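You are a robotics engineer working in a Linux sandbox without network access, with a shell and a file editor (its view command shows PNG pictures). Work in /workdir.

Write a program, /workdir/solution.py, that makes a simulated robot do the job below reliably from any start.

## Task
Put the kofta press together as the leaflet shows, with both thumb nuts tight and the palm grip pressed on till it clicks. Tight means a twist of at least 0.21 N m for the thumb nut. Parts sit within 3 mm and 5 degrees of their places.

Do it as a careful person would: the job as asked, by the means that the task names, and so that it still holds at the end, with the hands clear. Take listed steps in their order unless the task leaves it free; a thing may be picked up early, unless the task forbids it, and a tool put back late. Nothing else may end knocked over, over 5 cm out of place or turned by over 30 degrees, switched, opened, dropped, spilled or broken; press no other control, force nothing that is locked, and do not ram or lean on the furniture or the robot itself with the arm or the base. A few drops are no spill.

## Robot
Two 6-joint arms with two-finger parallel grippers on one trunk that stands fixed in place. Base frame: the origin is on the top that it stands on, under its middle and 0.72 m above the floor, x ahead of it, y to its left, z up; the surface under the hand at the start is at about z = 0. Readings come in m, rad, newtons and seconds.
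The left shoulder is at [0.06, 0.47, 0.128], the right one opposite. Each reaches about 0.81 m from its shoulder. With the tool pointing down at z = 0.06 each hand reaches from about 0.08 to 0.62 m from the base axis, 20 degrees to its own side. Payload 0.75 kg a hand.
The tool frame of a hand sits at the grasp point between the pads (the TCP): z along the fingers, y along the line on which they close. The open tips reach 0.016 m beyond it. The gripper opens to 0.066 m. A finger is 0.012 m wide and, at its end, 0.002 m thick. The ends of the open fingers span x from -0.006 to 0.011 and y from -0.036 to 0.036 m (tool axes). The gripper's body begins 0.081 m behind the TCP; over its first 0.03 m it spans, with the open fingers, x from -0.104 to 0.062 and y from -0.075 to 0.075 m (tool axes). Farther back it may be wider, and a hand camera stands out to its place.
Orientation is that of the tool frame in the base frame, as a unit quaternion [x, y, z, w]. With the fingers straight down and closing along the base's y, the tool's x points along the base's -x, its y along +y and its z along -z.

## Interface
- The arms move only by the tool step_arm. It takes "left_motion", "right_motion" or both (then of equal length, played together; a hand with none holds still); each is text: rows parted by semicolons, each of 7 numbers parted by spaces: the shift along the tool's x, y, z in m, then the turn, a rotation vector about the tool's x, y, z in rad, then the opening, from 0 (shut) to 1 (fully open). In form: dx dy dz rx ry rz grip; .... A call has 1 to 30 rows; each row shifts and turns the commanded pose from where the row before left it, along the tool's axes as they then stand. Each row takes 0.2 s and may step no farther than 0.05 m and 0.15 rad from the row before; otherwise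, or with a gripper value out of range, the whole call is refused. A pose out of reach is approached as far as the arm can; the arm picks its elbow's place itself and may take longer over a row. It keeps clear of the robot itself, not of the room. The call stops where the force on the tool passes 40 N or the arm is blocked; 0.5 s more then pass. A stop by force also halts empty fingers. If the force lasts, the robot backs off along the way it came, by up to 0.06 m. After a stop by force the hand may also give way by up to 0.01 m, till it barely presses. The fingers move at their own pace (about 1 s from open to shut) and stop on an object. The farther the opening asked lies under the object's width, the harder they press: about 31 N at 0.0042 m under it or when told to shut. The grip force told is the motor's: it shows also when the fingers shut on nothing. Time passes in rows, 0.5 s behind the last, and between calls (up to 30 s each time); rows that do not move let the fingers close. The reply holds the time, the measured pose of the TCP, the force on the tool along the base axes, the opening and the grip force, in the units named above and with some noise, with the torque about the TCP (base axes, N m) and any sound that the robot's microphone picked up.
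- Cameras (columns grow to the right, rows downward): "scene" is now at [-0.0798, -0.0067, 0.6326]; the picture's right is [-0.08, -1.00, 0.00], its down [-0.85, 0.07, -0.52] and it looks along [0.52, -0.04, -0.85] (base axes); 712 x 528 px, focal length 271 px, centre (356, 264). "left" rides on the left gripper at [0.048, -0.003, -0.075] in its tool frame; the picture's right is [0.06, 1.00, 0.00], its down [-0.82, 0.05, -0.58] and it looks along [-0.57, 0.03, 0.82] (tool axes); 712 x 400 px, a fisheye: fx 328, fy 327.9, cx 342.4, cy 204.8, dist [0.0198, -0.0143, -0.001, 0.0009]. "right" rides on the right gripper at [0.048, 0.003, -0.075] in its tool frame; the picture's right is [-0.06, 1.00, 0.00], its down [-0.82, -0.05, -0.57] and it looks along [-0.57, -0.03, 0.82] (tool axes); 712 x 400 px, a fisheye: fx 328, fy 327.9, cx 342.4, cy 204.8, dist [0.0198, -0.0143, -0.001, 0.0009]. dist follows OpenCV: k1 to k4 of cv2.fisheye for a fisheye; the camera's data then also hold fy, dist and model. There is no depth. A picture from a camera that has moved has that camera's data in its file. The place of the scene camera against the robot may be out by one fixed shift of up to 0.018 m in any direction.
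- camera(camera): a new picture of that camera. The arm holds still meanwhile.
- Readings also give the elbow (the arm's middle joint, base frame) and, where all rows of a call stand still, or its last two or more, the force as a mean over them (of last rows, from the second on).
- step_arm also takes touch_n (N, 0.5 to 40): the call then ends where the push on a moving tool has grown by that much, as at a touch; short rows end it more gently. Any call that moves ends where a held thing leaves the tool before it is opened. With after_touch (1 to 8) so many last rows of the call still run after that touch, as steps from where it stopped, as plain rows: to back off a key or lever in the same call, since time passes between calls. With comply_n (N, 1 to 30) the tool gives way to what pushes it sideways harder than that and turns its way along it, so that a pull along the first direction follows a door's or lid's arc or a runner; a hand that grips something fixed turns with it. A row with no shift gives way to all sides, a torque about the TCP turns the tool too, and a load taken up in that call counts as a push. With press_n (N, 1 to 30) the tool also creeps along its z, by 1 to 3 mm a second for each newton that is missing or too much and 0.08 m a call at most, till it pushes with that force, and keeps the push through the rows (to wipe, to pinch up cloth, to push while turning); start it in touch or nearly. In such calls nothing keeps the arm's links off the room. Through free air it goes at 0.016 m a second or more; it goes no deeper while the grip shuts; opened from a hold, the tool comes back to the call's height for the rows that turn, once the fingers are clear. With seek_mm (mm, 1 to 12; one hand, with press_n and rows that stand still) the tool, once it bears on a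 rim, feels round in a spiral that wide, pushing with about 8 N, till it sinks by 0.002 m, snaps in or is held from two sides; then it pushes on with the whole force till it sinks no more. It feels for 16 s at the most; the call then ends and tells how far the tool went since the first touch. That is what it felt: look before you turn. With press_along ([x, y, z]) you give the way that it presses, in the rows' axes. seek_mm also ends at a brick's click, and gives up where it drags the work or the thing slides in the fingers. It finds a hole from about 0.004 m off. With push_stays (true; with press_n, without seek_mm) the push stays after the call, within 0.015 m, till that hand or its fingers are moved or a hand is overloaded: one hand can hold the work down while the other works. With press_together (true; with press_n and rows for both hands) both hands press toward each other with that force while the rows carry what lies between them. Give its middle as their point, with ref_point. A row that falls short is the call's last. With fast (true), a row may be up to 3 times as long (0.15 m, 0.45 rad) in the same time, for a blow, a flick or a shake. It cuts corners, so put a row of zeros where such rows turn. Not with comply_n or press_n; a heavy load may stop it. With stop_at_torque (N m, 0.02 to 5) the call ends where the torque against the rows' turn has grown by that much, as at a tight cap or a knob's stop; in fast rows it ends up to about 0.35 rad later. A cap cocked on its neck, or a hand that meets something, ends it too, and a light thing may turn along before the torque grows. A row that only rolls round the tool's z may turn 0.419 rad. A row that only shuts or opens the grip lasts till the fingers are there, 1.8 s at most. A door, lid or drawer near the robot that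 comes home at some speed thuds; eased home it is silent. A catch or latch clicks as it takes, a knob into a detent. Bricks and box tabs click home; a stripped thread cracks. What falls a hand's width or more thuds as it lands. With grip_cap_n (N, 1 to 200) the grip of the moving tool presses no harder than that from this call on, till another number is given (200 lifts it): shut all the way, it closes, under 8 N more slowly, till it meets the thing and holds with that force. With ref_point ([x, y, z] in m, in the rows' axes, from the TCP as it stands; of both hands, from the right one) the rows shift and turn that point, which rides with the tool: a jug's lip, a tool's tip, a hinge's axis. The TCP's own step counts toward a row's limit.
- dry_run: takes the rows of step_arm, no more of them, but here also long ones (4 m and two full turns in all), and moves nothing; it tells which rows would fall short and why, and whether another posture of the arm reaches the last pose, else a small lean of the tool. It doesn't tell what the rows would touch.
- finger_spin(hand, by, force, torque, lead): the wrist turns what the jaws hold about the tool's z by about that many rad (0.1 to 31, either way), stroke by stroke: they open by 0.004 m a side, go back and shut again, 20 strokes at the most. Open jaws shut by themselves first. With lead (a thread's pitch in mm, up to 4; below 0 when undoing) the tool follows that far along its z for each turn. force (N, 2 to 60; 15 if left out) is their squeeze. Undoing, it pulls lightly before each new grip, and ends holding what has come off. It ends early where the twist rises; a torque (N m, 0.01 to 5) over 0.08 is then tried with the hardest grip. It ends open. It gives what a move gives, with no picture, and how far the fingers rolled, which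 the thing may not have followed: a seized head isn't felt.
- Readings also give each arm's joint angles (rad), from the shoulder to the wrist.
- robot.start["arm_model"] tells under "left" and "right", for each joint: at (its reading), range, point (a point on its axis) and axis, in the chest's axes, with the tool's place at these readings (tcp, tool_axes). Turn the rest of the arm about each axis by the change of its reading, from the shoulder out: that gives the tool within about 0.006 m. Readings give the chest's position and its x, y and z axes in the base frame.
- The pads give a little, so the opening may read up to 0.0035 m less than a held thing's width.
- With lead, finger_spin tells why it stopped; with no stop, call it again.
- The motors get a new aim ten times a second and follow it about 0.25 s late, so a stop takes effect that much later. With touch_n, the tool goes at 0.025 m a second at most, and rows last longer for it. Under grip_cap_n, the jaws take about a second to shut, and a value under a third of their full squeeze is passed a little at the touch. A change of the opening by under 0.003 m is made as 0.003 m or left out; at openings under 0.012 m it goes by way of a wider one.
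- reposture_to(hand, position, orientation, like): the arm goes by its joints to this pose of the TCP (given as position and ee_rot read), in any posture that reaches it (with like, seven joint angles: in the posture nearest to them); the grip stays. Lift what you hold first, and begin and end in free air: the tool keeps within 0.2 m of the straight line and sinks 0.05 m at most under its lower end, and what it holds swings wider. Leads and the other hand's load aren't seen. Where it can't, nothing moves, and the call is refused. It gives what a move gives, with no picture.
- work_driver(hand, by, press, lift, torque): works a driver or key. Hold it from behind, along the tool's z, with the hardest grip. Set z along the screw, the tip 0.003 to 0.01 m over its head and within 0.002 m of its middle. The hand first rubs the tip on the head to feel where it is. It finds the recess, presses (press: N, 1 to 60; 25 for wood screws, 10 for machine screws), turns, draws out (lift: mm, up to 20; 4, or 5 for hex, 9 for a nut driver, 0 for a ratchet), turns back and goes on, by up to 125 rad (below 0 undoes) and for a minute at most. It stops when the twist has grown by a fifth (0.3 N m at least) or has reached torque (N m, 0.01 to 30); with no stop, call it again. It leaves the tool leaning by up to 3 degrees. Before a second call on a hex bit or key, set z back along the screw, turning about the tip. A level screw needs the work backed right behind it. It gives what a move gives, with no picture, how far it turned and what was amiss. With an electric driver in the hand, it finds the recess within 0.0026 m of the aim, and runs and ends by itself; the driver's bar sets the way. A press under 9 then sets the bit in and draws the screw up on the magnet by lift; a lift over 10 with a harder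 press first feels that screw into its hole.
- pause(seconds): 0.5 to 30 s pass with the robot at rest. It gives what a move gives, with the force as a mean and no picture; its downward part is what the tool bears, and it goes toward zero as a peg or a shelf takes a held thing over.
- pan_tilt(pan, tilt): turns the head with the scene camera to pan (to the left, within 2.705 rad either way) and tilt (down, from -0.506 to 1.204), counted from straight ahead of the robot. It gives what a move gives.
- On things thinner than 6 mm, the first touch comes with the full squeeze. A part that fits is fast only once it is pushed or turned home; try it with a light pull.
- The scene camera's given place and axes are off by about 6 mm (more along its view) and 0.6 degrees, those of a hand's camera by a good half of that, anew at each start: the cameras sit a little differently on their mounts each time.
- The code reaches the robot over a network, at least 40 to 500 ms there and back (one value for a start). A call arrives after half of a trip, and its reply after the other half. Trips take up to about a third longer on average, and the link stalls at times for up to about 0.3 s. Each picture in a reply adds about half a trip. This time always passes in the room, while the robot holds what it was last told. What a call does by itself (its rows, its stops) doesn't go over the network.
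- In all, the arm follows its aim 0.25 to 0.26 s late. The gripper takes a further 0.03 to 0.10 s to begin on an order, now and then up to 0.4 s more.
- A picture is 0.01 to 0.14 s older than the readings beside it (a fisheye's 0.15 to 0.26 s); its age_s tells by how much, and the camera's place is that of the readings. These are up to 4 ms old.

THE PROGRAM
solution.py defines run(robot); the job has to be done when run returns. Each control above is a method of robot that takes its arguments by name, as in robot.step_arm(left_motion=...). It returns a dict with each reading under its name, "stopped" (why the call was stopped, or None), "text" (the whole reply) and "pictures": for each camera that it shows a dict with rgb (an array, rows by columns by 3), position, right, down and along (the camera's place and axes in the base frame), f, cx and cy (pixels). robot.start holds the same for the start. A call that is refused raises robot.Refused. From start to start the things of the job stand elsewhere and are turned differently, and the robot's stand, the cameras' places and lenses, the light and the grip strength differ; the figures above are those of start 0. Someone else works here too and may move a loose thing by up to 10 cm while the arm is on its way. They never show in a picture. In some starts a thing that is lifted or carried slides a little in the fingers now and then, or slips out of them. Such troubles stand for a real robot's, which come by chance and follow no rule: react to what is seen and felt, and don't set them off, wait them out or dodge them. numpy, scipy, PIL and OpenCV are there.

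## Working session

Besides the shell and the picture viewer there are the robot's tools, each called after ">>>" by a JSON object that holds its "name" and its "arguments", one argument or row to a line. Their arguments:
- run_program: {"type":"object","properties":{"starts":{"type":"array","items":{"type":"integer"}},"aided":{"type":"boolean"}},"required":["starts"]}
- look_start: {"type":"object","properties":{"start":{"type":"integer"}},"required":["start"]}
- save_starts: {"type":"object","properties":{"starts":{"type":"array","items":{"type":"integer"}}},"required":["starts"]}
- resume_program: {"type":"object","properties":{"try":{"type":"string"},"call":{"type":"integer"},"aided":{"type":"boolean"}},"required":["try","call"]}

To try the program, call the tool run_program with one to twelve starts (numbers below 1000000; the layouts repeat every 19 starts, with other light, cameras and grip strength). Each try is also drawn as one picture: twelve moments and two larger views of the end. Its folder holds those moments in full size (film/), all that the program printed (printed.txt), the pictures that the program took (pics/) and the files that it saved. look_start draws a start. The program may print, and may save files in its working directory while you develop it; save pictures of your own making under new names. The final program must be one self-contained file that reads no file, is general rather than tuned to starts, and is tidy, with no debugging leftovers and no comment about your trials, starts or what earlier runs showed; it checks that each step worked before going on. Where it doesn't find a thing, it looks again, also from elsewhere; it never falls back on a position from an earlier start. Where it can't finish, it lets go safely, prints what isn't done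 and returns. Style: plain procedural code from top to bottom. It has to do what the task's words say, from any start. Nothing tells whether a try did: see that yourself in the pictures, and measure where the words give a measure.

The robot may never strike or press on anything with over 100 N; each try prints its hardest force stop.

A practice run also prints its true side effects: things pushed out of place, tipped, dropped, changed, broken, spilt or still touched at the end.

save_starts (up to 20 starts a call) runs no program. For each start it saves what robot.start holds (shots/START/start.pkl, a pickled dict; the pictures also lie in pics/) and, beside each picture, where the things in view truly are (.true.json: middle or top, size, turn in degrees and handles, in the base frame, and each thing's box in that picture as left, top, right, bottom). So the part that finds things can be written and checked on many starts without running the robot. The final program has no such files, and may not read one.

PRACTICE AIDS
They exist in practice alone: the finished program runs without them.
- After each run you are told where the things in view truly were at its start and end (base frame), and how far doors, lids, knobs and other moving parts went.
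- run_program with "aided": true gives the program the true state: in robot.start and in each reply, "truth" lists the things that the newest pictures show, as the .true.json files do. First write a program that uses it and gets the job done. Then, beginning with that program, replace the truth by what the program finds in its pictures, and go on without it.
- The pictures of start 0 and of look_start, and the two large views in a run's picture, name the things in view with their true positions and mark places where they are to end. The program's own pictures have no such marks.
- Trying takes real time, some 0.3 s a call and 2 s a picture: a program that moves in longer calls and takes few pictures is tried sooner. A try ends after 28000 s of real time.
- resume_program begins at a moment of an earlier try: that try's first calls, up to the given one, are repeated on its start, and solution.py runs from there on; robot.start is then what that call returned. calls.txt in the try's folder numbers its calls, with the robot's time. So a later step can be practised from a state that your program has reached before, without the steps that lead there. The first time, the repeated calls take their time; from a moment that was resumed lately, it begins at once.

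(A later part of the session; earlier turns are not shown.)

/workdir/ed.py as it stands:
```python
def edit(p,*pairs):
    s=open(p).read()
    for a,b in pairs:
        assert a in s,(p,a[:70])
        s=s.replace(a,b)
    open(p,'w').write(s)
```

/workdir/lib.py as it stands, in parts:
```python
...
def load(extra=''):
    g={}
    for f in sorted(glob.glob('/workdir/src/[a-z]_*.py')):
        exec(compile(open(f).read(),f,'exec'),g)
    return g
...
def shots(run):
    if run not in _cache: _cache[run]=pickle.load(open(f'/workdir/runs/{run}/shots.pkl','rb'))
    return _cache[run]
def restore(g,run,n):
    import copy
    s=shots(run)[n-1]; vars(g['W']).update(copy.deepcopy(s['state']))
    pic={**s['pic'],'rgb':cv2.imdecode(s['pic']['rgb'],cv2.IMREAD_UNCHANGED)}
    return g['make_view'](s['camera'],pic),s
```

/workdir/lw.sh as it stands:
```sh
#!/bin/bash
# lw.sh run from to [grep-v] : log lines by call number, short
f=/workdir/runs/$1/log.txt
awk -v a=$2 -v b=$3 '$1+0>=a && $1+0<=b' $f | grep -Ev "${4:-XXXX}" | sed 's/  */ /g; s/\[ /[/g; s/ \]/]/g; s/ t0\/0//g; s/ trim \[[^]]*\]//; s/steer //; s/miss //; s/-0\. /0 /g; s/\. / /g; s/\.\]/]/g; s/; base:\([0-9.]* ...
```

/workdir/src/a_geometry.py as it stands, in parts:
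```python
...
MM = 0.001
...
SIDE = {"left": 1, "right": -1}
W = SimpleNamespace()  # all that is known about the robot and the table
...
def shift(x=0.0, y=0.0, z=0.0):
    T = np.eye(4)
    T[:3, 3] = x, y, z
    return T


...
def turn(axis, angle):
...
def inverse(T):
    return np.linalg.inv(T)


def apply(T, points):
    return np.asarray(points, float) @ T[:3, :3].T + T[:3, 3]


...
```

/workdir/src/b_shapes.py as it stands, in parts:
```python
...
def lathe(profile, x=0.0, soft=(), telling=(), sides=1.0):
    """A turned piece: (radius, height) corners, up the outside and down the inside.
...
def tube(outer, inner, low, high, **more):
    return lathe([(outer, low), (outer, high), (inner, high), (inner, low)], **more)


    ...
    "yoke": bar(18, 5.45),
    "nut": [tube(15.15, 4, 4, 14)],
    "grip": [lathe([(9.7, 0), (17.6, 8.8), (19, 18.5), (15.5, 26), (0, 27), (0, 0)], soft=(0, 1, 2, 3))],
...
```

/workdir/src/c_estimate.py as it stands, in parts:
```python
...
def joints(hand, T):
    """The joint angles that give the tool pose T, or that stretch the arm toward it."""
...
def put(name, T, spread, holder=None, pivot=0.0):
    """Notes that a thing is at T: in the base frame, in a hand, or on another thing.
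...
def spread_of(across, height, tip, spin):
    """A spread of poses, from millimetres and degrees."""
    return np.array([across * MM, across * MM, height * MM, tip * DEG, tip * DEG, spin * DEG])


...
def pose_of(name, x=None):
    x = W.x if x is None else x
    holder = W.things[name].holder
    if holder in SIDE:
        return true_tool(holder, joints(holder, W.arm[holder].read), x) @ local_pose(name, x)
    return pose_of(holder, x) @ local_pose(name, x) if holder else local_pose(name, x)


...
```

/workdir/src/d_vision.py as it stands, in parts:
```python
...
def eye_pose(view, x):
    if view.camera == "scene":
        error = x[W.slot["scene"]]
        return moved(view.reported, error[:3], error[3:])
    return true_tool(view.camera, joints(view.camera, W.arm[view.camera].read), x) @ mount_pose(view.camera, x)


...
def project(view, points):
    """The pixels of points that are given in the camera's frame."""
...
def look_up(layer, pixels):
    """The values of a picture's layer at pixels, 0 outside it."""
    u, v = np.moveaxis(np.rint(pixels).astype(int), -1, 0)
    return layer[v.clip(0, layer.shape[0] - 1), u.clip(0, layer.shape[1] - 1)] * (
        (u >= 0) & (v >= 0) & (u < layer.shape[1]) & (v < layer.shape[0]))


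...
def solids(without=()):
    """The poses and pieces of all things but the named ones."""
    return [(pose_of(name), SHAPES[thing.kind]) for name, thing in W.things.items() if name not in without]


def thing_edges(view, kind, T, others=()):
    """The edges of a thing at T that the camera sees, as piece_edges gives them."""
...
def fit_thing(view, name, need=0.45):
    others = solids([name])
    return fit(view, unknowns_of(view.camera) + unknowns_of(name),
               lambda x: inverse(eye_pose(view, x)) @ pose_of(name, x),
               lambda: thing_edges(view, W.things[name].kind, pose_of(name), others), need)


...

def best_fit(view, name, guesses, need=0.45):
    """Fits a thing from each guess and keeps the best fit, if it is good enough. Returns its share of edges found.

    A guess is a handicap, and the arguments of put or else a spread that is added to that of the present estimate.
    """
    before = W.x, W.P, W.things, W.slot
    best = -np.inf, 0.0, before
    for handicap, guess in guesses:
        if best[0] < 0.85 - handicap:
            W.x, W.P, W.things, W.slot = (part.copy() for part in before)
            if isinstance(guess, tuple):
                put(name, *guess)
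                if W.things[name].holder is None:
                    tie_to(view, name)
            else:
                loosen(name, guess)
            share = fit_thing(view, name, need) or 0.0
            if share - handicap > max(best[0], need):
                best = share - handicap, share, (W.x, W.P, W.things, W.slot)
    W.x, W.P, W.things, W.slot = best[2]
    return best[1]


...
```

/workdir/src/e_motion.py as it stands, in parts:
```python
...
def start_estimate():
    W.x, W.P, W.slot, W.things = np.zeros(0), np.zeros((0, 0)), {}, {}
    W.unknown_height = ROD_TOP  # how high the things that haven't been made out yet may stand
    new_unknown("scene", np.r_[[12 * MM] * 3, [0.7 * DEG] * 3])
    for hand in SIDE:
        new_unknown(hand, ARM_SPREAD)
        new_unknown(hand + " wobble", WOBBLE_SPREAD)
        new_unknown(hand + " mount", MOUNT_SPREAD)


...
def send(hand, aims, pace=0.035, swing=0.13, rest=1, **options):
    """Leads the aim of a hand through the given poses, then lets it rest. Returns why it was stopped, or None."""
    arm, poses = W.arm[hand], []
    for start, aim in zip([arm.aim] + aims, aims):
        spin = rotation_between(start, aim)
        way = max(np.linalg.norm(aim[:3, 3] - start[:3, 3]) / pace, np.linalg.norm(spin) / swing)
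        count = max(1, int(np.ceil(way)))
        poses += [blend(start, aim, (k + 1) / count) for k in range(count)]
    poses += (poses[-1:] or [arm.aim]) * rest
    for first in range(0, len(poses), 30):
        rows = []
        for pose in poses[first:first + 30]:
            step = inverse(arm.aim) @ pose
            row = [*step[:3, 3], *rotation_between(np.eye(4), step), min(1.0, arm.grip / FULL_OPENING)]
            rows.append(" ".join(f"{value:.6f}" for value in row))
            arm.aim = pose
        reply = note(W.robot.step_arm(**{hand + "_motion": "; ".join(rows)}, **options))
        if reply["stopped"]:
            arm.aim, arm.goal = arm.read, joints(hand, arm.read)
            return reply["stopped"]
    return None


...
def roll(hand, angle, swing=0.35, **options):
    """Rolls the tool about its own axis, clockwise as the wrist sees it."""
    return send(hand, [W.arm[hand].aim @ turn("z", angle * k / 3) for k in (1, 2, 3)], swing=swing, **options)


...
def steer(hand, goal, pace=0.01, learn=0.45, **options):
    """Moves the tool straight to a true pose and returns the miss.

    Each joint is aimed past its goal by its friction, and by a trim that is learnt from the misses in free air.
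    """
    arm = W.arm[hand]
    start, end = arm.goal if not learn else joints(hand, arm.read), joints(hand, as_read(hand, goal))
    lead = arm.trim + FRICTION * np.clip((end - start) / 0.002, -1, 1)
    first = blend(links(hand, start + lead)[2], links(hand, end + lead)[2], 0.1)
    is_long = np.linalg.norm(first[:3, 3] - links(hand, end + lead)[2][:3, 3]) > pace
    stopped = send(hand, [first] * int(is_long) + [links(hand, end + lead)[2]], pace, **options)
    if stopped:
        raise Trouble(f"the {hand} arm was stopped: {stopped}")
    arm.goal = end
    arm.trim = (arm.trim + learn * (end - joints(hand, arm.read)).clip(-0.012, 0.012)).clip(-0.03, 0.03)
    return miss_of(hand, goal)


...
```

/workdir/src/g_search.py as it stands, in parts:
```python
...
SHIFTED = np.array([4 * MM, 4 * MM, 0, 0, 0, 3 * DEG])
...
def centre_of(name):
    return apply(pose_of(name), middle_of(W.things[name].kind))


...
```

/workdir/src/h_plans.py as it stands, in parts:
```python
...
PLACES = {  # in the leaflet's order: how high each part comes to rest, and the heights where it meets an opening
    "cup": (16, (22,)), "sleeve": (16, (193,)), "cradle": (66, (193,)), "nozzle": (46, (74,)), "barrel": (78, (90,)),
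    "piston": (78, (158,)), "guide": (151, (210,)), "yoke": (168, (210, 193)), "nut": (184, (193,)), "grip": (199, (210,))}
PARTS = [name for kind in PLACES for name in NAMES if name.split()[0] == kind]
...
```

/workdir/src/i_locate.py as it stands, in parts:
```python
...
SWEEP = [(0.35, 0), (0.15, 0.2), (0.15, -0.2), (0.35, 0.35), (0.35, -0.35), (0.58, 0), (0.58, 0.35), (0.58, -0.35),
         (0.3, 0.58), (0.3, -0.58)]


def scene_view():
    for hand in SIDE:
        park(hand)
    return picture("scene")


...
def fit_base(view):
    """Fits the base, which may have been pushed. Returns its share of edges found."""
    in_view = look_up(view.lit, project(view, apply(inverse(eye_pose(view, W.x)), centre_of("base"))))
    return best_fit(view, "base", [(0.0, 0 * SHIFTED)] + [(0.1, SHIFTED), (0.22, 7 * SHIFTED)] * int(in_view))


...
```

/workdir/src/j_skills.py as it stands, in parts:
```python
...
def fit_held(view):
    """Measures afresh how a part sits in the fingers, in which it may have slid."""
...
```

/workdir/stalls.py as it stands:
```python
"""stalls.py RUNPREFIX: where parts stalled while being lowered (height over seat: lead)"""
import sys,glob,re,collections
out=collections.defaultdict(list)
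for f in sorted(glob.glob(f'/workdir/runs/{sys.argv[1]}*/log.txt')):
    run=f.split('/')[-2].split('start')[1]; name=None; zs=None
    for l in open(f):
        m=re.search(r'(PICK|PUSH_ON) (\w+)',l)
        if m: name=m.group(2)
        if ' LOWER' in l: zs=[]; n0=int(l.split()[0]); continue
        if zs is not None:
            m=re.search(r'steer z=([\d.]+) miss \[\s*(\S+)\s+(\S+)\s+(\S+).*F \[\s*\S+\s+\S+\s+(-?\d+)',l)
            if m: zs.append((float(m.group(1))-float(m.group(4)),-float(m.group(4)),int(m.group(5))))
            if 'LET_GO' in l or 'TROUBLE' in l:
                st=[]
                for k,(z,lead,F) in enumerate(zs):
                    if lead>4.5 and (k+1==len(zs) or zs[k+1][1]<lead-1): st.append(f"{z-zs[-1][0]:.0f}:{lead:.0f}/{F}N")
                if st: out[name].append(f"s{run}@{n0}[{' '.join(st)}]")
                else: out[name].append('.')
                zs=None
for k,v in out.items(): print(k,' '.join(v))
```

```bash
cd /workdir; for f in runs/021*/log.txt; do grep -n -B3 -A3 "held thing left the tool; the" $f | grep -v "stops so far: [0-9]*, the hardest at [0-9.]* N'\]" | cut -c1-150 | sed "s|^|$(echo $f | cut -d/ -f2 | cut -c5-) |" ; done | head -70; grep -h "out of reach" runs/021*/log.txt | head -3 | cut -c1-300
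```

```text
start0 870- 837  twist 0.08 F [  4.  -10.4  -0.5] 25.5
start0 871- 838  twist -0.29 F [  2.4 -11.1   3.3] 21.3
start0 872- 839  twist -0.11 F [  1.2 -11.6   0. ] 19.9
start0 873: 840  >> step_arm ['stopped in row 4 (left hand): the held thing left the tool; the commanded pose is now the measured one']
start0 874- 840  twist 0.01 F [0.2 0.1 0.5] 0.0
start0 875- 841  twist 0.04 F [-1.   0.9 -0.9] 0.0
start0 876- 842  twist 0.03 F [-0.5 -1.3  1. ] 0.0
start13 981- 822  twist 0.05 F [-6.7 -5.1  4.7] 20.7
start13 983- 823  twist 0.15 F [-8.4 -5.9  1.4] 19.8
start13 984: 824  >> step_arm ['stops so far: 1, the hardest at 41 N', 'stopped in row 3 (right hand): the held thing left the tool; the commanded pose is now
start13 985- 824  twist 0.0 F [-3.2 -1.4  1.3] 0.0
start13 987- 825  twist 0.01 F [-3.3 -1.6  1.1] 0.0
start13 --
start13 1175- 921  twist 0.15 F [7.9 3.7 0. ] 26.0
start13 1177- 922  twist -0.14 F [ 4.5 -2.4  0.5] 22.3
start13 1178: 923  >> step_arm ['stops so far: 1, the hardest at 41 N', 'stopped in row 1 (right hand): the held thing left the tool; the commanded pose is no
start13 1179- 923  twist -0.01 F [-1.8 -2.8 -1.5] 0.0
start13 1181- 924  twist 0.03 F [-0.6 -1.8 -0.7] 0.0
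start4 121- 112   steer z=65.1 miss [17.1 -9.6 16.3  1.2 -1.  -2.5] trim [-1  0 -4 -1  0 -4] F [  5   8 -15]
start4 122- 113   steer z=65.1 miss [ 16.2 -10.1  15.4   1.1  -1.3  -2.2] trim [-1  0 -4 -1  0 -4] F [  4   9 -14]
start4 123- 114   steer z=65.1 miss [13.8 -9.5 14.5  1.1 -1.1 -2. ] trim [-1  0 -4 -1  0 -4] F [  4  10 -15]
start4 124: 115   >> step_arm ['stopped in row 4 (right hand): the held thing left the tool; the commanded pose is now the measured one']
start4 125- 117   grip 40 -> 40.0 0.1N
start4 126: 117   TROUBLE the right arm was stopped: stopped in row 4 (right hand): the held thing left the tool; the commanded pose is now the measured one
start4 127: 117  TROUBLE the right arm was stopped: stopped in row 4 (right hand): the held thing left the tool; the commanded pose is now the measured one
start4 128- 117 RECOVER 
start4 129- 120  steer z=104.7 miss [-1.  -0.8  2.8 -0.1  0.1 -0.1] trim [-1  0 -4 -1  0 -4] F [ 0  0 -4]
start4 130- 120  REVIEW_TABLE 
start4 --
start4 1019- 881  twist 0.08 F [ 0.3 -4.1  2.8] 20.9
start4 1021- 882  twist 0.18 F [ 0.5 -4.7  2.3] 20.0
start4 1022: 883  >> step_arm ['stops so far: 1, the hardest at 46 N', 'stopped in row 3 (right hand): the held thing left the tool; the commanded pose is no
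start4 1023- 883  twist 0.03 F [-4.  -6.9 -1.5] 0.0
start4 1025- 884  twist 0.03 F [-2.4 -1.7  6.7] 0.0
start4 --
start4 1175- 960  twist 0.0 F [-5.4 -3.6  3.6] 21.4
start4 1177- 961  twist 0.07 F [-5.4 -1.6  3.7] 20.3
start4 1178: 962  >> step_arm ['stops so far: 1, the hardest at 46 N', 'stopped in row 4 (right hand): the held thing left the tool; the commanded pose is no
start4 1179- 962  twist -0.03 F [-1.9 -2.1  3.1] 0.0
start4 1181- 963  twist -0.01 F [-3.7 -2.3  3.4] 0.0
start6 837- 780   steer z=64.3 miss [ 0.6  0.7  3.2  0.2 -0.3  0.4] trim [ -1  -7   3  -6 -11  -1] F [ 0  1 -5]
start6 838- 781  pic 175 right nut:0.97 e[ 0 10 0] t0/0 L[-0.2 -0.   0.3  0.1 -0.3 -0.2];
start6 839- 781  SET_DOWN right
start6 840: 782   >> step_arm ['heard: thud', 'stopped in row 9 (right hand): the held thing left the tool; the commanded pose is now the measured one']
start6 841: 782   TROUBLE the right arm was stopped on its way: stopped in row 9 (right hand): the held thing left the tool; the commanded pose is now the me
start6 842: 782  TROUBLE the right arm was stopped on its way: stopped in row 9 (right hand): the held thing left the tool; the commanded pose is now the mea
start6 843- 782 RECOVER 
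start6 844- 785  grip 0 -> 0.0 24.4N
start6 845- 786  grip 12 -> 12.1 0.1N
 683  >> step_arm ['right hand out of reach, approached as far as the arm can: row 12 (row 12: joint 6 at its end (1 is at the shoulder); short by 0.002 m and 0.14 rad)']
 684  >> step_arm ['right hand out of reach, approached as far as the arm can: row 1 (row 1: joint 6 at its end (1 is at the shoulder); short by 0.002 m and 0.122 rad)']
 756  >> step_arm ['right hand out of reach, approached as far as the arm can: row 5 (row 5: joint 6 at its end (1 is at the shoulder); short by 0.002 m and 0.122 rad)']
```

```bash
cd /workdir; grep -E "TIGHTEN|tight |twist" runs/021_start0/log.txt | grep -v roll | awk '{ if ($2=="twist") printf "%s/%s ", $3, $NF; else printf "\n%s\n", $0 }' | cut -c1-700; echo; for s in 3 4 7 8 13 14; do echo s$s; grep -E " tight " runs/021_start$s/log.txt | sed 's/np.float64//g' | cut -c6-70 | tr '\n' ';' | sed -E 's/([0-9]\.[0-9]{2})[0-9]+/\1/g'; echo; done
```

```text
 738 TIGHTEN nut 2
0.17/26.9 0.18/26.9 0.19/26.9 0.14/26.9 0.11/26.9 0.13/26.9 0.12/26.9 0.17/26.9 0.13/26.9 0.13/26.9 0.14/26.9 0.16/26.9 0.3/26.9 0.18/26.9 0.19/26.9 0.19/26.9 0.2/26.9 0.16/26.9 0.14/26.9 0.18/26.9 0.16/26.9 0.17/26.9 0.21/26.9 0.16/26.9 0.47/27.3 0.56/27.6 
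 776  tight nut 2 (0.515, np.float64(2.430185185185184))

 776 TIGHTEN nut
-0.05/27.3 0.18/26.9 0.25/26.9 0.25/26.9 0.32/27.3 0.34/27.3 0.27/27.3 0.3/27.6 0.35/27.6 0.32/27.6 0.3/27.6 0.34/28.0 0.32/28.0 0.35/28.0 0.28/28.0 0.24/28.0 0.29/28.3 0.28/28.3 0.24/28.3 -0.03/28.3 0.02/27.3 0.08/26.6 0.22/26.2 0.15/25.9 0.36/25.9 0.37/25.9 0.34/25.9 0.3/25.9 0.37/25.9 0.4/25.9 0.38/25.9 
 820  tight nut (0.39, np.float64(1.77537037037037))

 820 TIGHTEN nut 2
0.29/28.0 0.2/28.3 0.17/28.7 -0.06/28.0 -0.08/26.9 0.07/26.2 0.17/26.2 0.08/25.5 -0.29/21.3 -0.11/19.9 0.01/0.0 0.04/0.0 0.03/0.0 0.03/0.0 0.0/0.0 0.0/0.0 0.01/0.0 0.02/0.0 -0.02/0.0 0.01/0.0 -0.01/0.0 -0.02/0.0 -0.02/0.0 -0.02/0.0 -0.01/0.0 -0.01/0.0 0.03/0.0 0.02/0.0 0.02/0.0 -0.01/0.0 -0.01/0.0 0.03/0.0 0.0/0.0 0.02/0.0 0.02/0.0 -0.02/0.0 0.01/0.0 0.02/0.0 0.0/0.0 0.05/0.0 0.04/0.0 0.0/0.0 0.0/0.0 0.03/0.0 0.03/0.0 -0.02/0.0 
 878  tight nut 2 (0.245, np.float64(0.14444444444444443))

 878 TIGHTEN nut
0.28/26.9 0.31/26.9 0.32/26.9 0.3/26.9 0.38/27.3 0.31/27.3 0.3/27.3 0.34/27.6 0.31/27.6 0.35/27.6 0.35/27.6 0.35/28.0 0.39/28.0 0.4/28.0 
 906  tight nut (0.395, np.float64(0.6135185185185186))

 906 TIGHTEN nut 2
0.46/28.0 0.47/28.0 
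 920  tight nut 2 (0.46499999999999997, np.float64(0.145))

 920 TIGHTEN nut
0.11/29.0 -0.08/27.6 -0.02/26.9 0.25/26.9 0.37/26.9 0.37/27.3 0.32/27.3 0.4/27.3 0.38/27.3 
 941  tight nut (0.39, np.float64(0.6531481481481481))

s3
 tight nut 2 (0.40, (1.35)); tight nut (0.37, (2.85)); tight nut 2 (0.54, (0.55));
s4
 tight nut 2 (0.32, (1.11)); tight nut (0.31, (2.01)); tight nut 2 (0.45, (0.34)); tight nut (0.39, (0.65)); tight nut 2 (0.49, (0.35));
s7
 tight nut 2 (0.39, (1.61)); tight nut (0.35, (1.84)); tight nut 2 (0.44, (0.14));
s8
 tight nut 2 (0.4, (1.64)); tight nut (0.39, (1.93)); tight nut 2 (0.59, (0.14));
s13
 tight nut 2 (0.37, (1.95)); tight nut (0.39, (3.47)); tight nut 2 (0.36, (0.24));
s14
 tight nut 2 (0.40, (0.88)); tight nut (0.4, (2.47)); tight nut 2 (0.41, (0.13));
```

```bash
cd /workdir; cp -r src src_021; cat > /tmp/e1.py <<'EOF'
from ed import edit
edit('src/b_shapes.py',
 ('"nut": [tube(15.15, 4, 4, 14)],',
  '"nut": [lathe([(8, 0), (8, 4), (15.15, 4), (15.15, 14), (4, 14), (4, 1.6), (5.6, 0)], soft=(5, 6), telling=(1, 4, 5, 6))],'))
edit('src/e_motion.py',
 ('W.x, W.P, W.slot, W.things = np.zeros(0), np.zeros((0, 0)), {}, {}\n',
  'W.x, W.P, W.slot, W.things = np.zeros(0), np.zeros((0, 0)), {}, {}\n    W.fitted = []  # the parts that sit in the press for good\n'),
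 ('''        if reply["stopped"]:
            arm.aim, arm.goal = arm.read, joints(hand, arm.read)
            return reply["stopped"]
''','''        if reply["stopped"] or "out of reach" in reply["text"]:
            arm.aim, arm.goal = arm.read, joints(hand, arm.read)
            return reply["stopped"] or "out of reach"
'''),
 ('''    return send(hand, [W.arm[hand].aim @ turn("z", angle * k / 3) for k in (1, 2, 3)], swing=swing, **options)
''','''    arm = W.arm[hand]
    stopped = send(hand, [arm.aim @ turn("z", angle * k / 3) for k in (1, 2, 3)], swing=swing, **options)
    arm.goal = joints(hand, arm.read)
    return stopped
'''))
EOF
python /tmp/e1.py; sed -n '/683  >>/,+6p' runs/021_start4/log.txt runs/021_start8/log.txt runs/021_start13/log.txt | cut -c1-200; grep -l "out of reach" runs/0*/log.txt; ls runs/021_start4 | head; grep -n "" runs/021_start4/calls.txt | sed -n '683,686p' | cut -c1-400
```

```text
 683  >> step_arm ['right hand out of reach, approached as far as the arm can: row 12 (row 12: joint 6 at its end (1 is at the shoulder); short by 0.002 m and 0.14 rad)']
 683  steer z=232.3 miss [-2.   1.3 31.9  0.3 -0.5 76.4] trim [  3  -6 -11   0   9   2] F [0 0 0]
 683 RUN_DOWN nut 2
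 684  >> step_arm ['right hand out of reach, approached as far as the arm can: row 1 (row 1: joint 6 at its end (1 is at the shoulder); short by 0.002 m and 0.122 rad)']
 686  travel right [ 387.2 -192.1  237.5] tilt 0 miss [131.7 -28.1  82.9]
 687  pic 150 right base:0.67 e[ 1 -10  0] t0/0; nut 2:0.00 e[ -1 -10  1] t0/0 L[0. 0. 0. 0. 0. 0.];
 687  TROUBLE the nut 2 is not where it was
runs/021_start13/log.txt
runs/021_start4/log.txt
runs/021_start8/log.txt
calls.txt
film
film.png
log.txt
o001.jpg
o002.jpg
o003.jpg
o004.jpg
o005.jpg
o006.jpg
683:683 1364.9 s step_arm
684:684 1366.1 s step_arm
685:685 1366.2 s camera
686:686 1367.6 s step_arm
```

```bash
cd /workdir; cat > /tmp/e2.py <<'EOF'
from ed import edit
edit('src/d_vision.py',
 ('def best_fit(view, name, guesses, need=0.45):','def best_fit(view, name, guesses, need=0.45, fitter=fit_thing):'),
 ('share = fit_thing(view, name, need) or 0.0\n            if share - handicap','share = fitter(view, name, need) or 0.0\n            if share - handicap'))
edit('src/i_locate.py',
 ('''    """Fits the base, which may have been pushed. Returns its share of edges found."""
    in_view = look_up(view.lit, project(view, apply(inverse(eye_pose(view, W.x)), centre_of("base"))))
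    return best_fit(view, "base", [(0.0, 0 * SHIFTED)] + [(0.1, SHIFTED), (0.22, 7 * SHIFTED)] * int(in_view))
''','''    """Fits the base, which may have been pushed, and the parts that sit in it. Returns their share of edges found."""
    for name in W.fitted:
        put(name, W.things[name].anchor, PLAY, "base")
    shown = {name: thing_edges(view, W.things[name].kind, pose_of(name), solids([name]))[5].sum() + 1e-9
             for name in ["base"] + W.fitted}
    names = sorted(shown, key=shown.get, reverse=True)[:4]

    def fit_press(view, _, need):
        return np.average([fit_thing(view, name, need) or 0.0 for name in names], weights=[shown[name] for name in names])

    in_view = look_up(view.lit, project(view, apply(inverse(eye_pose(view, W.x)), centre_of("base"))))
    guesses = [(0.0, 0 * SHIFTED)] + [(0.1, SHIFTED)] * int(in_view or sum(shown.values()) > 100)
    return best_fit(view, "base", guesses + [(0.22, 7 * SHIFTED)] * int(in_view), fitter=fit_press)
'''),
 ('''def scene_view():''','''def scene_view():'''),
 ('''         (0.3, 0.58), (0.3, -0.58)]
''','''         (0.3, 0.58), (0.3, -0.58)]
PLAY = spread_of(0.5, 0.7, 0.3, 0.4)  # of a part in its seat
'''))
EOF
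python /tmp/e2.py
cat > t16.py <<'EOF'
"""fit_base old vs new on recorded pictures: error of in-hand part relative to base vs truth is not available, so print shares and shifts"""
import sys,re,time,numpy as np
from lib import *
g=load(); W=g['W']; globals().update({k:v for k,v in g.items() if k[0]!='_'})
def fitted(): return [n for n,t in W.things.items() if t.holder=='base' and t.kind not in('nut','grip') and not W.x[W.slot[n]].any() or (t.holder=='base' and t.kind not in ('nut','grip') and abs(t.anchor[2,3]-PLACES[t.kind][0]*MM)<1e-9 and n!=last())]
def last():
    c=[n for n in PARTS if n in W.things and W.things[n].holder=='base']; return c[-1] if c else None
run=sys.argv[1]; rng=eval(sys.argv[2])
for n in rng:
    out=[]
    for new in (0,1):
        v,s=restore(g,run,n); W.fitted=fitted() if new else []
        if 'base' not in W.things: break
        if v.camera in SIDE and W.arm[v.camera].held:
            try: fit_held(v)
            except Trouble: pass
        b=inverse(eye_pose(v,W.x))@pose_of('base')@shift(z=.19); t=time.process_time()
        r=fit_base(v); a=inverse(eye_pose(v,W.x))@pose_of('base')@shift(z=.19)
        shown={k:int(thing_edges(v,W.things[k].kind,pose_of(k),solids([k]))[5].sum()) for k in ['base']+W.fitted}
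        out.append(f"{r:.2f} {np.round((inverse(b)@a)[:3,3]/MM,1)} {time.process_time()-t:.1f}s")
    print(n,v.camera[0],W.arm[v.camera].held if v.camera in SIDE else '',' | '.join(out),{k:x for k,x in shown.items() if x>30})
EOF
OMP_NUM_THREADS=1 python t16.py 021_start5 "list(range(100,146))"
```

```text
100 l piston 0.85 [0.  0.5 0.1] 0.1s | 0.85 [-0.   0.5  0.2] 0.5s {'base': 143, 'cradle': 69, 'nozzle': 36, 'barrel': 61}
101 l piston 0.77 [-0.2 -0.8 -0. ] 0.1s | 0.75 [-0.3 -0.8 -0. ] 0.5s {'base': 151, 'cradle': 72, 'nozzle': 31, 'barrel': 68}
102 l piston 0.70 [ 0.   0.1 -0.2] 0.4s | 0.77 [ 0.   0.1 -0.1] 0.5s {'base': 152, 'cradle': 69, 'nozzle': 33, 'barrel': 66}
103 l piston 0.81 [0.6 0.5 0.4] 0.2s | 0.83 [0.5 0.5 0.4] 0.6s {'base': 168, 'cradle': 140, 'nozzle': 108, 'barrel': 116}
104 l None 0.84 [-0.3 -0.3  0. ] 0.2s | 0.84 [-0.3 -0.3  0. ] 0.5s {'base': 181, 'cradle': 115, 'nozzle': 77, 'piston': 98, 'barrel': 129}
105 r None 0.00 [-0.  0.  0.] 0.0s | 0.00 [-0.  0.  0.] 0.1s {}
106 r None 0.00 [0. 0. 0.] 0.0s | 0.00 [0. 0. 0.] 0.1s {}
107 r None 0.00 [-0.  0. -0.] 0.0s | 0.00 [-0.  0. -0.] 0.1s {}
108 r guide 0.92 [ 0.  -0.2  0.2] 0.1s | 0.92 [ 0.  -0.2  0.2] 0.1s {'base': 74}
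109 r guide 0.82 [ 0.1 -0.1 -0.6] 0.1s | 0.80 [-0.4 -0.1 -0.2] 0.3s {'base': 32, 'piston': 44}
110 r guide 0.77 [ 0.2 -0.   0.1] 0.1s | 0.64 [0.  0.  0.2] 0.2s {'piston': 38}
111 r guide 0.74 [ 0.1 -0.2  0.4] 0.1s | 0.82 [-0.  -0.1  0.4] 0.3s {'piston': 36}
112 r guide 0.63 [-1.  -0.4 -0.2] 0.4s | 0.67 [-1.  -0.4 -0.1] 0.9s {'base': 145, 'piston': 54}
113 r None 0.62 [-0.3 -1.  -0.4] 0.3s | 0.65 [ 0.3 -0.5  0.4] 0.9s {'base': 117, 'guide': 170, 'piston': 59}
114 l None 0.78 [ 0.2  0.  -0.1] 0.1s | 0.75 [ 0.3  0.2 -0.1] 0.4s {'base': 239, 'cradle': 103, 'nozzle': 73, 'piston': 32}
115 l None 0.88 [-0.4 -0.2 -0.2] 0.1s | 0.86 [-0.3 -0.2 -0.2] 0.3s {'base': 110, 'cradle': 52, 'sleeve': 36}
116 l None 0.76 [0.  0.1 0.1] 0.1s | 0.53 [0.  0.1 0.1] 0.1s {'base': 35}
117 l None 0.78 [-0.   0.1  0. ] 0.1s | 0.69 [-0.   0.1  0. ] 0.1s {}
118 l yoke 0.80 [-0.1  0.1  0.2] 0.1s | 0.55 [-0.1  0.1  0.2] 0.1s {'base': 36}
119 l yoke 0.76 [-0.3 -0.7  0.2] 0.1s | 0.77 [ 0.3 -0.3  0.2] 0.4s {'base': 65, 'cradle': 60, 'nozzle': 53, 'guide': 63}
120 l yoke 0.78 [0.1 0.1 0.1] 0.1s | 0.80 [0.5 0.3 0.3] 0.4s {'base': 64, 'cradle': 60, 'nozzle': 52, 'guide': 61}
121 l yoke 0.78 [ 0.  -0.1 -0.1] 0.1s | 0.80 [0.2 0.1 0.1] 0.4s {'base': 65, 'cradle': 60, 'nozzle': 52, 'guide': 61}
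122 l yoke 0.77 [ 0.4 -0.1 -0.3] 0.1s | 0.83 [ 0.3  0.1 -0.3] 0.4s {'base': 111, 'cradle': 50, 'nozzle': 52, 'guide': 68, 'piston': 69}
123 l None 0.85 [-0.2  0.2 -0.5] 0.1s | 0.76 [-0.2  0.2 -0.1] 0.5s {'base': 146, 'cradle': 41, 'yoke': 221, 'nozzle': 39, 'guide': 87, 'piston': 53}
124 r None 0.00 [ 0. -0.  0.] 0.0s | 0.00 [ 0. -0.  0.] 0.1s {}
125 r None 0.00 [-0.  0.  0.] 0.0s | 0.00 [-0.  0.  0.] 0.1s {}
126 r None 0.00 [-0.  0.  0.] 0.0s | 0.00 [-0.  0.  0.] 0.1s {}
127 r nut 0.00 [0. 0. 0.] 0.0s | 0.00 [0. 0. 0.] 0.1s {}
128 r nut 0.81 [-0.3  0.1 -0.5] 0.1s | 0.80 [ 0.2  0.1 -0.3] 0.6s {'base': 102, 'yoke': 127, 'guide': 50}
129 r nut 0.91 [-0.  -0.2  0.1] 0.1s | 0.84 [ 0.1 -0.2  0. ] 0.4s {'base': 105, 'yoke': 106, 'nozzle': 36, 'guide': 37}
130 r nut 0.91 [-0.1  0.2  0.1] 0.1s | 0.84 [0.1 0.2 0. ] 0.4s {'base': 109, 'yoke': 118, 'nozzle': 34, 'guide': 36}
131 r nut 0.86 [-0.3 -0.2  0.1] 0.1s | 0.78 [-0.  -0.2  0.1] 0.4s {'base': 78, 'yoke': 85, 'nozzle': 68, 'piston': 34}
132 r None 0.73 [ 0.2 -0.1  0.1] 0.1s | 0.79 [ 0.3 -0.1  0.1] 0.4s {'base': 44, 'yoke': 116, 'guide': 49, 'piston': 36}
133 l None 0.85 [0.5 0.2 0.2] 0.1s | 0.84 [0.5 0.4 0.4] 0.4s {'base': 182, 'cradle': 75, 'nozzle': 37, 'cup': 32}
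134 l None 0.92 [ 0.5  0.3 -0.2] 0.1s | 0.90 [ 0.5  0.3 -0. ] 0.3s {'base': 80, 'cradle': 56, 'sleeve 2': 35}
135 l None 0.92 [ 0.  -0.2  0. ] 0.1s | 0.89 [-0.1 -0.2  0.2] 0.3s {'base': 85, 'cradle': 75, 'sleeve 2': 48}
136 l nut 2 0.92 [ 0.2  0.1 -0.1] 0.1s | 0.89 [ 0.2  0.1 -0. ] 0.3s {'base': 84, 'cradle': 60, 'sleeve 2': 35}
137 l nut 2 0.68 [-0.   0.1 -0.2] 0.3s | 0.76 [0.  0.6 0.4] 0.5s {'base': 106, 'cradle': 79, 'yoke': 195, 'nozzle': 70, 'guide': 70, 'piston': 41}
138 l nut 2 0.74 [ 0.1  0.1 -0.2] 0.3s | 0.78 [0.1 0.4 0.2] 0.5s {'base': 96, 'cradle': 87, 'yoke': 183, 'nozzle': 79, 'guide': 58, 'piston': 46}
139 l nut 2 0.81 [-0.  -3.9  0.1] 0.3s | 0.76 [0.  0.2 0.3] 0.5s {'base': 97, 'cradle': 87, 'yoke': 190, 'nozzle': 80, 'guide': 57, 'piston': 46}
140 l nut 2 0.72 [ 0.2 -0.   0.2] 0.3s | 0.75 [0.1 3.9 0.4] 1.1s {'base': 103, 'cradle': 81, 'yoke': 207, 'nozzle': 75, 'guide': 69, 'piston': 46}
141 l nut 2 0.70 [-0.   0.1  0.1] 0.3s | 0.76 [0.1 4.1 0.3] 1.5s {'base': 101, 'cradle': 78, 'yoke': 210, 'nozzle': 72, 'guide': 70, 'piston': 46}
142 l nut 2 0.63 [0.1 0.  0. ] 0.3s | 0.75 [0.3 4.1 0.1] 1.1s {'base': 99, 'cradle': 79, 'yoke': 209, 'nozzle': 75, 'guide': 66, 'piston': 46}
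143 l nut 2 0.62 [-0.1  0.2 -0.1] 0.9s | 0.77 [-0.3  3.8  0.1] 1.2s {'base': 132, 'cradle': 93, 'yoke': 227, 'nozzle': 85, 'guide': 68, 'piston': 47}
144 l nut 2 0.82 [ 0.1  2.6 -0.1] 0.1s | 0.84 [0.2 2.8 0.1] 0.5s {'base': 76, 'yoke': 310, 'guide': 77, 'piston': 32}
145 l None 0.74 [-0.2  0.6  0.3] 0.1s | 0.84 [-0.2  0.7  0.4] 0.6s {'yoke': 186, 'piston': 43}
```

```bash
cd /workdir; cat > /tmp/e3.py <<'EOF'
from ed import edit
edit('src/i_locate.py',
 ('''    names = sorted(shown, key=shown.get, reverse=True)[:4]
''','''    names = [name for name in sorted(shown, key=shown.get, reverse=True)[:4] if shown[name] > 25] or ["base"]
'''))
EOF
python /tmp/e3.py
cat > t17.py <<'EOF'
"""fit_base old vs new on all recorded pictures: list those with low share or a large shift"""
import sys,re,time,numpy as np
exec(open('t16.py').read().split("run=sys.argv[1]")[0])
for run in sys.argv[1:]:
  log={int(m.group(1)):m.group(2) for m in re.finditer(r' pic (\d+) (.*)',open(f'runs/{run}/log.txt').read())}
  rows=[]
  for n in range(25,len(shots(run))+1):
    if n not in log or 'base:' not in log[n] and not log[n].startswith('scene'): continue
    out=[]
    for new in (0,1):
        v,s=restore(g,run,n); W.fitted=fitted() if new else []
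        if 'base' not in W.things: break
        if v.camera in SIDE and W.arm[v.camera].held:
            try: fit_held(v)
            except Trouble: pass
        b=inverse(eye_pose(v,W.x))@pose_of('base')@shift(z=.19)
        r=fit_base(v); a=inverse(eye_pose(v,W.x))@pose_of('base')@shift(z=.19)
        out.append((r,(inverse(b)@a)[:3,3]/MM))
    if len(out)<2 or not W.fitted: continue
    rows.append(out[1][0])
    if (out[1][0]<0.6 and out[0][0]>0) or np.linalg.norm(out[1][1]-out[0][1])>1.8:
        shown={k:int(thing_edges(v,W.things[k].kind,pose_of(k),solids([k]))[5].sum()) for k in ['base']+W.fitted}
        print(run[4:],n,v.camera[0],W.arm[v.camera].held if v.camera in SIDE else '',' | '.join(f"{r:.2f} {np.round(d,1)}" for r,d in out),{k:x for k,x in shown.items() if x>25})
  print(run,len(rows),np.round(np.percentile(rows,[5,25,50]),2),flush=True)
EOF
(OMP_NUM_THREADS=1 timeout 560 python t17.py 021_start3 021_start12 021_start7 > /tmp/a.txt 2>&1 &  OMP_NUM_THREADS=1 timeout 560 python t17.py 021_start14 021_start9 021_start0 > /tmp/b.txt 2>&1; wait); cat /tmp/a.txt /tmp/b.txt | cut -c1-200
```

```text
021_start3 112 [0.73 0.82 0.84]
start12 81 r piston 0.85 [-0.3  0.1 -0.2] | 0.85 [ 0.9 -0.4 -2.2] {'base': 56, 'nozzle': 41}
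start12 82 r piston 0.88 [-0.1  0.1  0.1] | 0.84 [ 0.9 -0.3 -1.7] {'base': 55, 'nozzle': 36}
start12 104 l yoke 0.70 [ 0.4 -0.6  0.4] | 0.48 [ 0.6 -0.5  0.6] {'base': 91, 'cradle': 38, 'nozzle': 61, 'guide': 60, 'piston': 65, 'barrel': 29}
start12 105 l None 0.76 [-0.  -0.5 -0.1] | 0.58 [-0.  -0.4  0.1] {'base': 151, 'cradle': 38, 'yoke': 212, 'nozzle': 57, 'guide': 88, 'piston': 54}
021_start12 91 [0.67 0.75 0.77]
021_start7 102 [0.77 0.8  0.83]
021_start14 107 [0.77 0.8  0.83]
start9 108 l yoke 0.76 [ 0.3 -0.1 -0.3] | 0.58 [ 0.5 -0.3 -0.4] {'base': 53, 'guide': 73, 'piston': 35}
start9 109 l yoke 0.72 [ 0.  -0.1  0. ] | 0.55 [ 0. -0. -0.] {'base': 50, 'guide': 79, 'piston': 32}
start9 111 l None 0.76 [-0.3  0.5  0.2] | 0.50 [-0.3  0.4  0.3] {'base': 47, 'yoke': 183, 'guide': 75, 'piston': 52}
021_start9 95 [0.63 0.8  0.82]
021_start0 108 [0.76 0.8  0.83]
```

```bash
cd /workdir; python stalls.py 021 | cut -c1-600; ./lw.sh 021_start9 560 640 "xxxx" 130 | grep -A24 "LOWER" | tail -30
```

```text
cup . s0@156[0:5/14N] s1@124[0:5/16N] . . . . s4@180[0:5/14N] . . . . . . . s6@329[0:5/6N] s6@363[0:5/14N] s7@79[0:10/31N] . s8@129[0:5/14N] .
sleeve . s0@242[0:6/6N] . . s12@117[0:6/12N] s12@168[112:7/4N 91:9/3N 50:10/5N 37:9/4N 18:10/4N 9:9/5N 0:9/6N] s13@131[99:7/4N 84:5/2N 67:5/2N 51:5/3N] . . . . . . s4@218[154:5/2N 135:5/2N 124:6/2N 89:5/2N 78:5/1N 59:5/1N 25:5/2N 0:5/5N] . . . . . . . . . s8@171[138:8/2N 121:11/2N 115:8/1N 106:10/4N 89:8/2N 77:5/2N 65:7/2N 48:7/3N 31:9/2N 9:8/3N 0:10/6N] . s9@121[134:6/1N 85:5/2N 50:6/2N 27:7/2N 0:9/6N] .
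cradle . . . s12@242[0:6/14N] s13@295[0:5/12N] . s14@259[49:5/2N 0:7/3N] . . . s4@381[0:5/11N] s5@289[0:5/6N] s6@503[29:6/2N 19:6/2N 0:6/10N] s7@301[40:6/2N] s8@300[0:5/12N] s8@333[60:5/2N 0:7/10N] . s9@290[0:6/10N]
nozzle . . . . . s4@436[0:6/7N] . . . s8@393[0:5/5N] .
barrel s0@392[0:6/4N] s12@336[0:5/5N] . s14@360[0:8/7N] . . . . . . .
piston s0@432[71:28/12N 62:32/12N 55:31/12N 46:30/12N 38:30/11N 18:28/11N 0:31/11N] s12@374[72:11/8N 71:26/12N 46:32/14N 41:31/14N 30:32/14N 24:30/12N 14:30/12N 8:28/14N 0:52/27N] s13@453[71:15/13N 65:16/15N 60:18/14N 56:15/16N 49:18/16N 40:19/16N 25:18/17N 0:18/19N] s14@397[46:16/6N 34:16/9N 0:17/14N] s3@387[65:13/13N 57:13/11N 50:14/13N 40:12/11N 33:13/11N 13:13/11N 7:14/12N 0:14/15N] . s4@508[0:6/9N] . . s6@634[59:32/14N 41:34/15N 35:33/14N 24:31/15N 15:31/15N 0:34/13N] s7@431[72:28/18N 67:29/17N 39:34/17N 28:33/17N 19:32/16N 10:34/17N 5:33/17N 0:34/20N] s8@474[70:15/13N 64:15/12N 59:17/13N
guide . . . . . . s4@550[40:11/12N 33:17/14N 28:15/14N 0:16/19N] s5@494[39:13/11N 37:20/10N 24:23/9N 0:22/10N] s6@705[7:6/-1N 0:8/6N] . . .
yoke . s12@501[28:12/16N 0:27/36N] . s14@539[0:5/2N] . s4@600[4:13/10N 0:53/25N] . . s7@539[38:5/1N 0:46/30N] . . s9@509[0:44/22N]
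nut . . . . . . . . . . s5@595[0:7/7N] s5@632[9:12/11N 8:10/11N 7:9/5N 0:22/15N] . . . . . .
grip s0@962[0:9/11N] . . . . . s4@1056[0:6/7N] s6@80[0:5/16N] . s8@942[0:6/1N]
```

```bash
cd /workdir; ./lw.sh 021_start7 539 575 "xxxx" 130 | cut -c1-125 | head -42; ./lw.sh 021_start7 431 450 "xxxx" 130 | cut -c1-125 | head -22
```

```text
 539 pic 119 left yoke:0.84 e[4 5 -1] L[0.7 0.1 0.3 -0.1 0 -0.3]; base:0.91
 539 LOWER left
 540 z=222.1 [-0.6 -0.6 -0.6 0.3 -0.1 -0.1] F [0 -2 1]
 541 z=218.4 [-1.4 -1 -2.8 0.5 0.3 -0.3] F [0 2 0]
 542 z=215.6 [-1.4 -0.9 -3.7 0.5 0.2 -0.3] F [0 2 0]
 543 z=212.7 [-1.5 -0.4 -4.9 0.6 0.2 -0.2] F [0 0 1]
 544 z=209.8 [-1 -0.9 -3.4 0.5 -0.1 -0.2] F [0 -1 2]
 545 z=205.6 [-0.9 -0.4 -4.7 0.7 -0.2 -0.1] F [0 0 1]
 546 z=202.2 [-0.7 -1 -4.2 0.6 0.2 -0.3] F [0 -1 2]
 547 z=198.2 [-0.6 -0.8 -4 0.5 0.4 -0.2] F [0 0 1]
 548 z=194.1 [-0.2 -0.3 -4.5 0.7 0.4 -0.1] F [-1 0 1]
 549 z=190.3 [0.8 -0.2 -3.9 0.7 0.2 -0.2] F [0 0 1]
 550 z=186.1 [0.1 -0.5 -4.2 0.6 0.2 -0.1] F [0 0 1]
 551 z=182.2 [0 -0.3 -3.9 0.6 0 -0.3] F [-1 0 2]
 552 z=178.1 [0.1 0 -3.9 0.6 -0.1 -0.3] F [-2 1 3]
 553 z=174.0 [0.1 0.2 -5.9 0.5 0 -0.2] F [-1 0 3]
 554 z=171.0 [0.3 0.6 -8.7 0.6 0.3 -0.2] F [-3 4 7]
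 555 z=168.9 [0.3 0.8 -10.7 0.9 0.7 -0.2] F [-3 1 9]
 556 z=166.9 [0.4 1 -12.5 1.2 1 -0.1] F [-3 6 9]
 557 z=165.0 [0.5 1.3 -14.4 1.4 1.3 -0.1] F [-4 7 12]
 558 z=163.1 [0.6 1.6 -16.3 1.5 1.3 0.1] F [-4 8 12]
 559 z=161.2 [0.6 1.8 -18.2 1.8 1.5 0.1] F [-3 8 12]
 560 z=159.3 [0.6 2.1 -20.1 2.1 1.6 0.2] F [-4 3 14]
 561 z=157.4 [0.6 2.3 -22 2.3 1.7 0.3] F [-3 9 13]
 562 z=155.5 [0.6 2.6 -24 2.5 1.7 0.4] F [-4 10 16]
 563 z=153.6 [0.7 2.8 -25.9 2.6 1.7 0.6] F [-4 8 17]
 564 z=151.7 [0.7 3.1 -27.8 2.7 1.9 0.6] F [-3 9 16]
 565 z=149.8 [0.7 3.4 -29.6 2.8 2 0.6] F [-4 8 20]
 566 z=147.9 [0.6 3.6 -31.4 3 2.2 0.8] F [-5 6 23]
 567 z=146.1 [0.6 3.9 -33.3 3.2 2.4 0.9] F [-4 8 20]
 568 z=144.2 [0.6 4.1 -35.1 3.4 2.5 0.9] F [-5 13 22]
 569 z=142.4 [0.6 4.4 -37 3.5 2.7 1] F [-6 10 25]
 570 z=140.5 [0.6 4.7 -38.9 3.6 2.6 1.1] F [-4 13 22]
 571 z=138.7 [0.4 5 -40.7 3.7 2.7 1.2] F [-6 14 27]
 572 z=136.8 [0.3 5.3 -42.6 3.7 2.7 1.2] F [-5 12 27]
 573 z=134.9 [0.3 5.6 -44.5 3.9 2.9 1.3] F [-7 12 29]
 574 z=133.1 [0.2 6 -46.2 4.1 3.1 1.4] F [-6 11 30]
 574 LET_GO left
 431 pic 101 left piston:0.84 e[4 5 0] L[0.3 -0.3 0 0.1 0 -0.2]; base:0.83
 431 LOWER left
 432 z=261.3 [0 -1.1 0.1 -0.3 0 -0] F [4 -10 4]
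 433 z=257.2 [-0.5 -0.1 0.4 -0.1 0.1 0.1] F [2 -10 4]
 434 z=253.1 [-0.4 -0.6 -2.4 0.3 0.3 0] F [3 -10 3]
 435 z=250.4 [-0.9 -1 -5.1 0.7 0.4 -0] F [1 -3 5]
 436 z=248.4 [-1.3 -0.7 -7.1 0.9 0.4 -0] F [-3 7 -2]
 437 z=246.4 [-1.4 -0.6 -9 1.2 0.5 0] F [2 -4 11]
 438 z=244.4 [-1.6 -0.5 -11.1 1.7 0.6 0.1] F [1 -4 14]
 439 z=242.4 [-1.7 -0.4 -13.1 2.2 0.7 0.2] F [2 -4 14]
 440 z=240.4 [-2.2 -1 -15 2 0.9 -0.4] F [-1 4 4]
 441 z=238.3 [-2.2 -0.5 -16.8 2.4 1 -0.4] F [1 -1 13]
 442 z=236.2 [-2.3 -0.7 -18.8 2.7 1.1 -0.5] F [2 -5 16]
 443 z=234.2 [-2.3 -0.7 -20.9 2.9 1.3 -0.4] F [2 -4 16]
 444 z=232.2 [-2.4 -1.1 -22.9 2.9 1.3 -0.2] F [-1 4 11]
 445 z=230.2 [-2.4 -0.9 -24.9 3.1 1.2 -0.1] F [2 -4 17]
 446 z=228.2 [-2.5 -0.9 -25.1 3.3 1.3 0] F [2 -4 18]
 447 z=225.3 [-2.6 -0.9 -27.9 3.4 1.3 0.1] F [1 -3 18]
 448 z=223.2 [-2.6 -0.9 -26.4 3.5 1.5 -0.4] F [1 -4 17]
 449 z=219.5 [-2.6 -1.3 -29.1 3.8 1.4 -0.4] F [2 -4 17]
 450 z=216.9 [-2.5 -0.2 -26.7 3.5 1.3 -0.3] F [1 -1 16]
```

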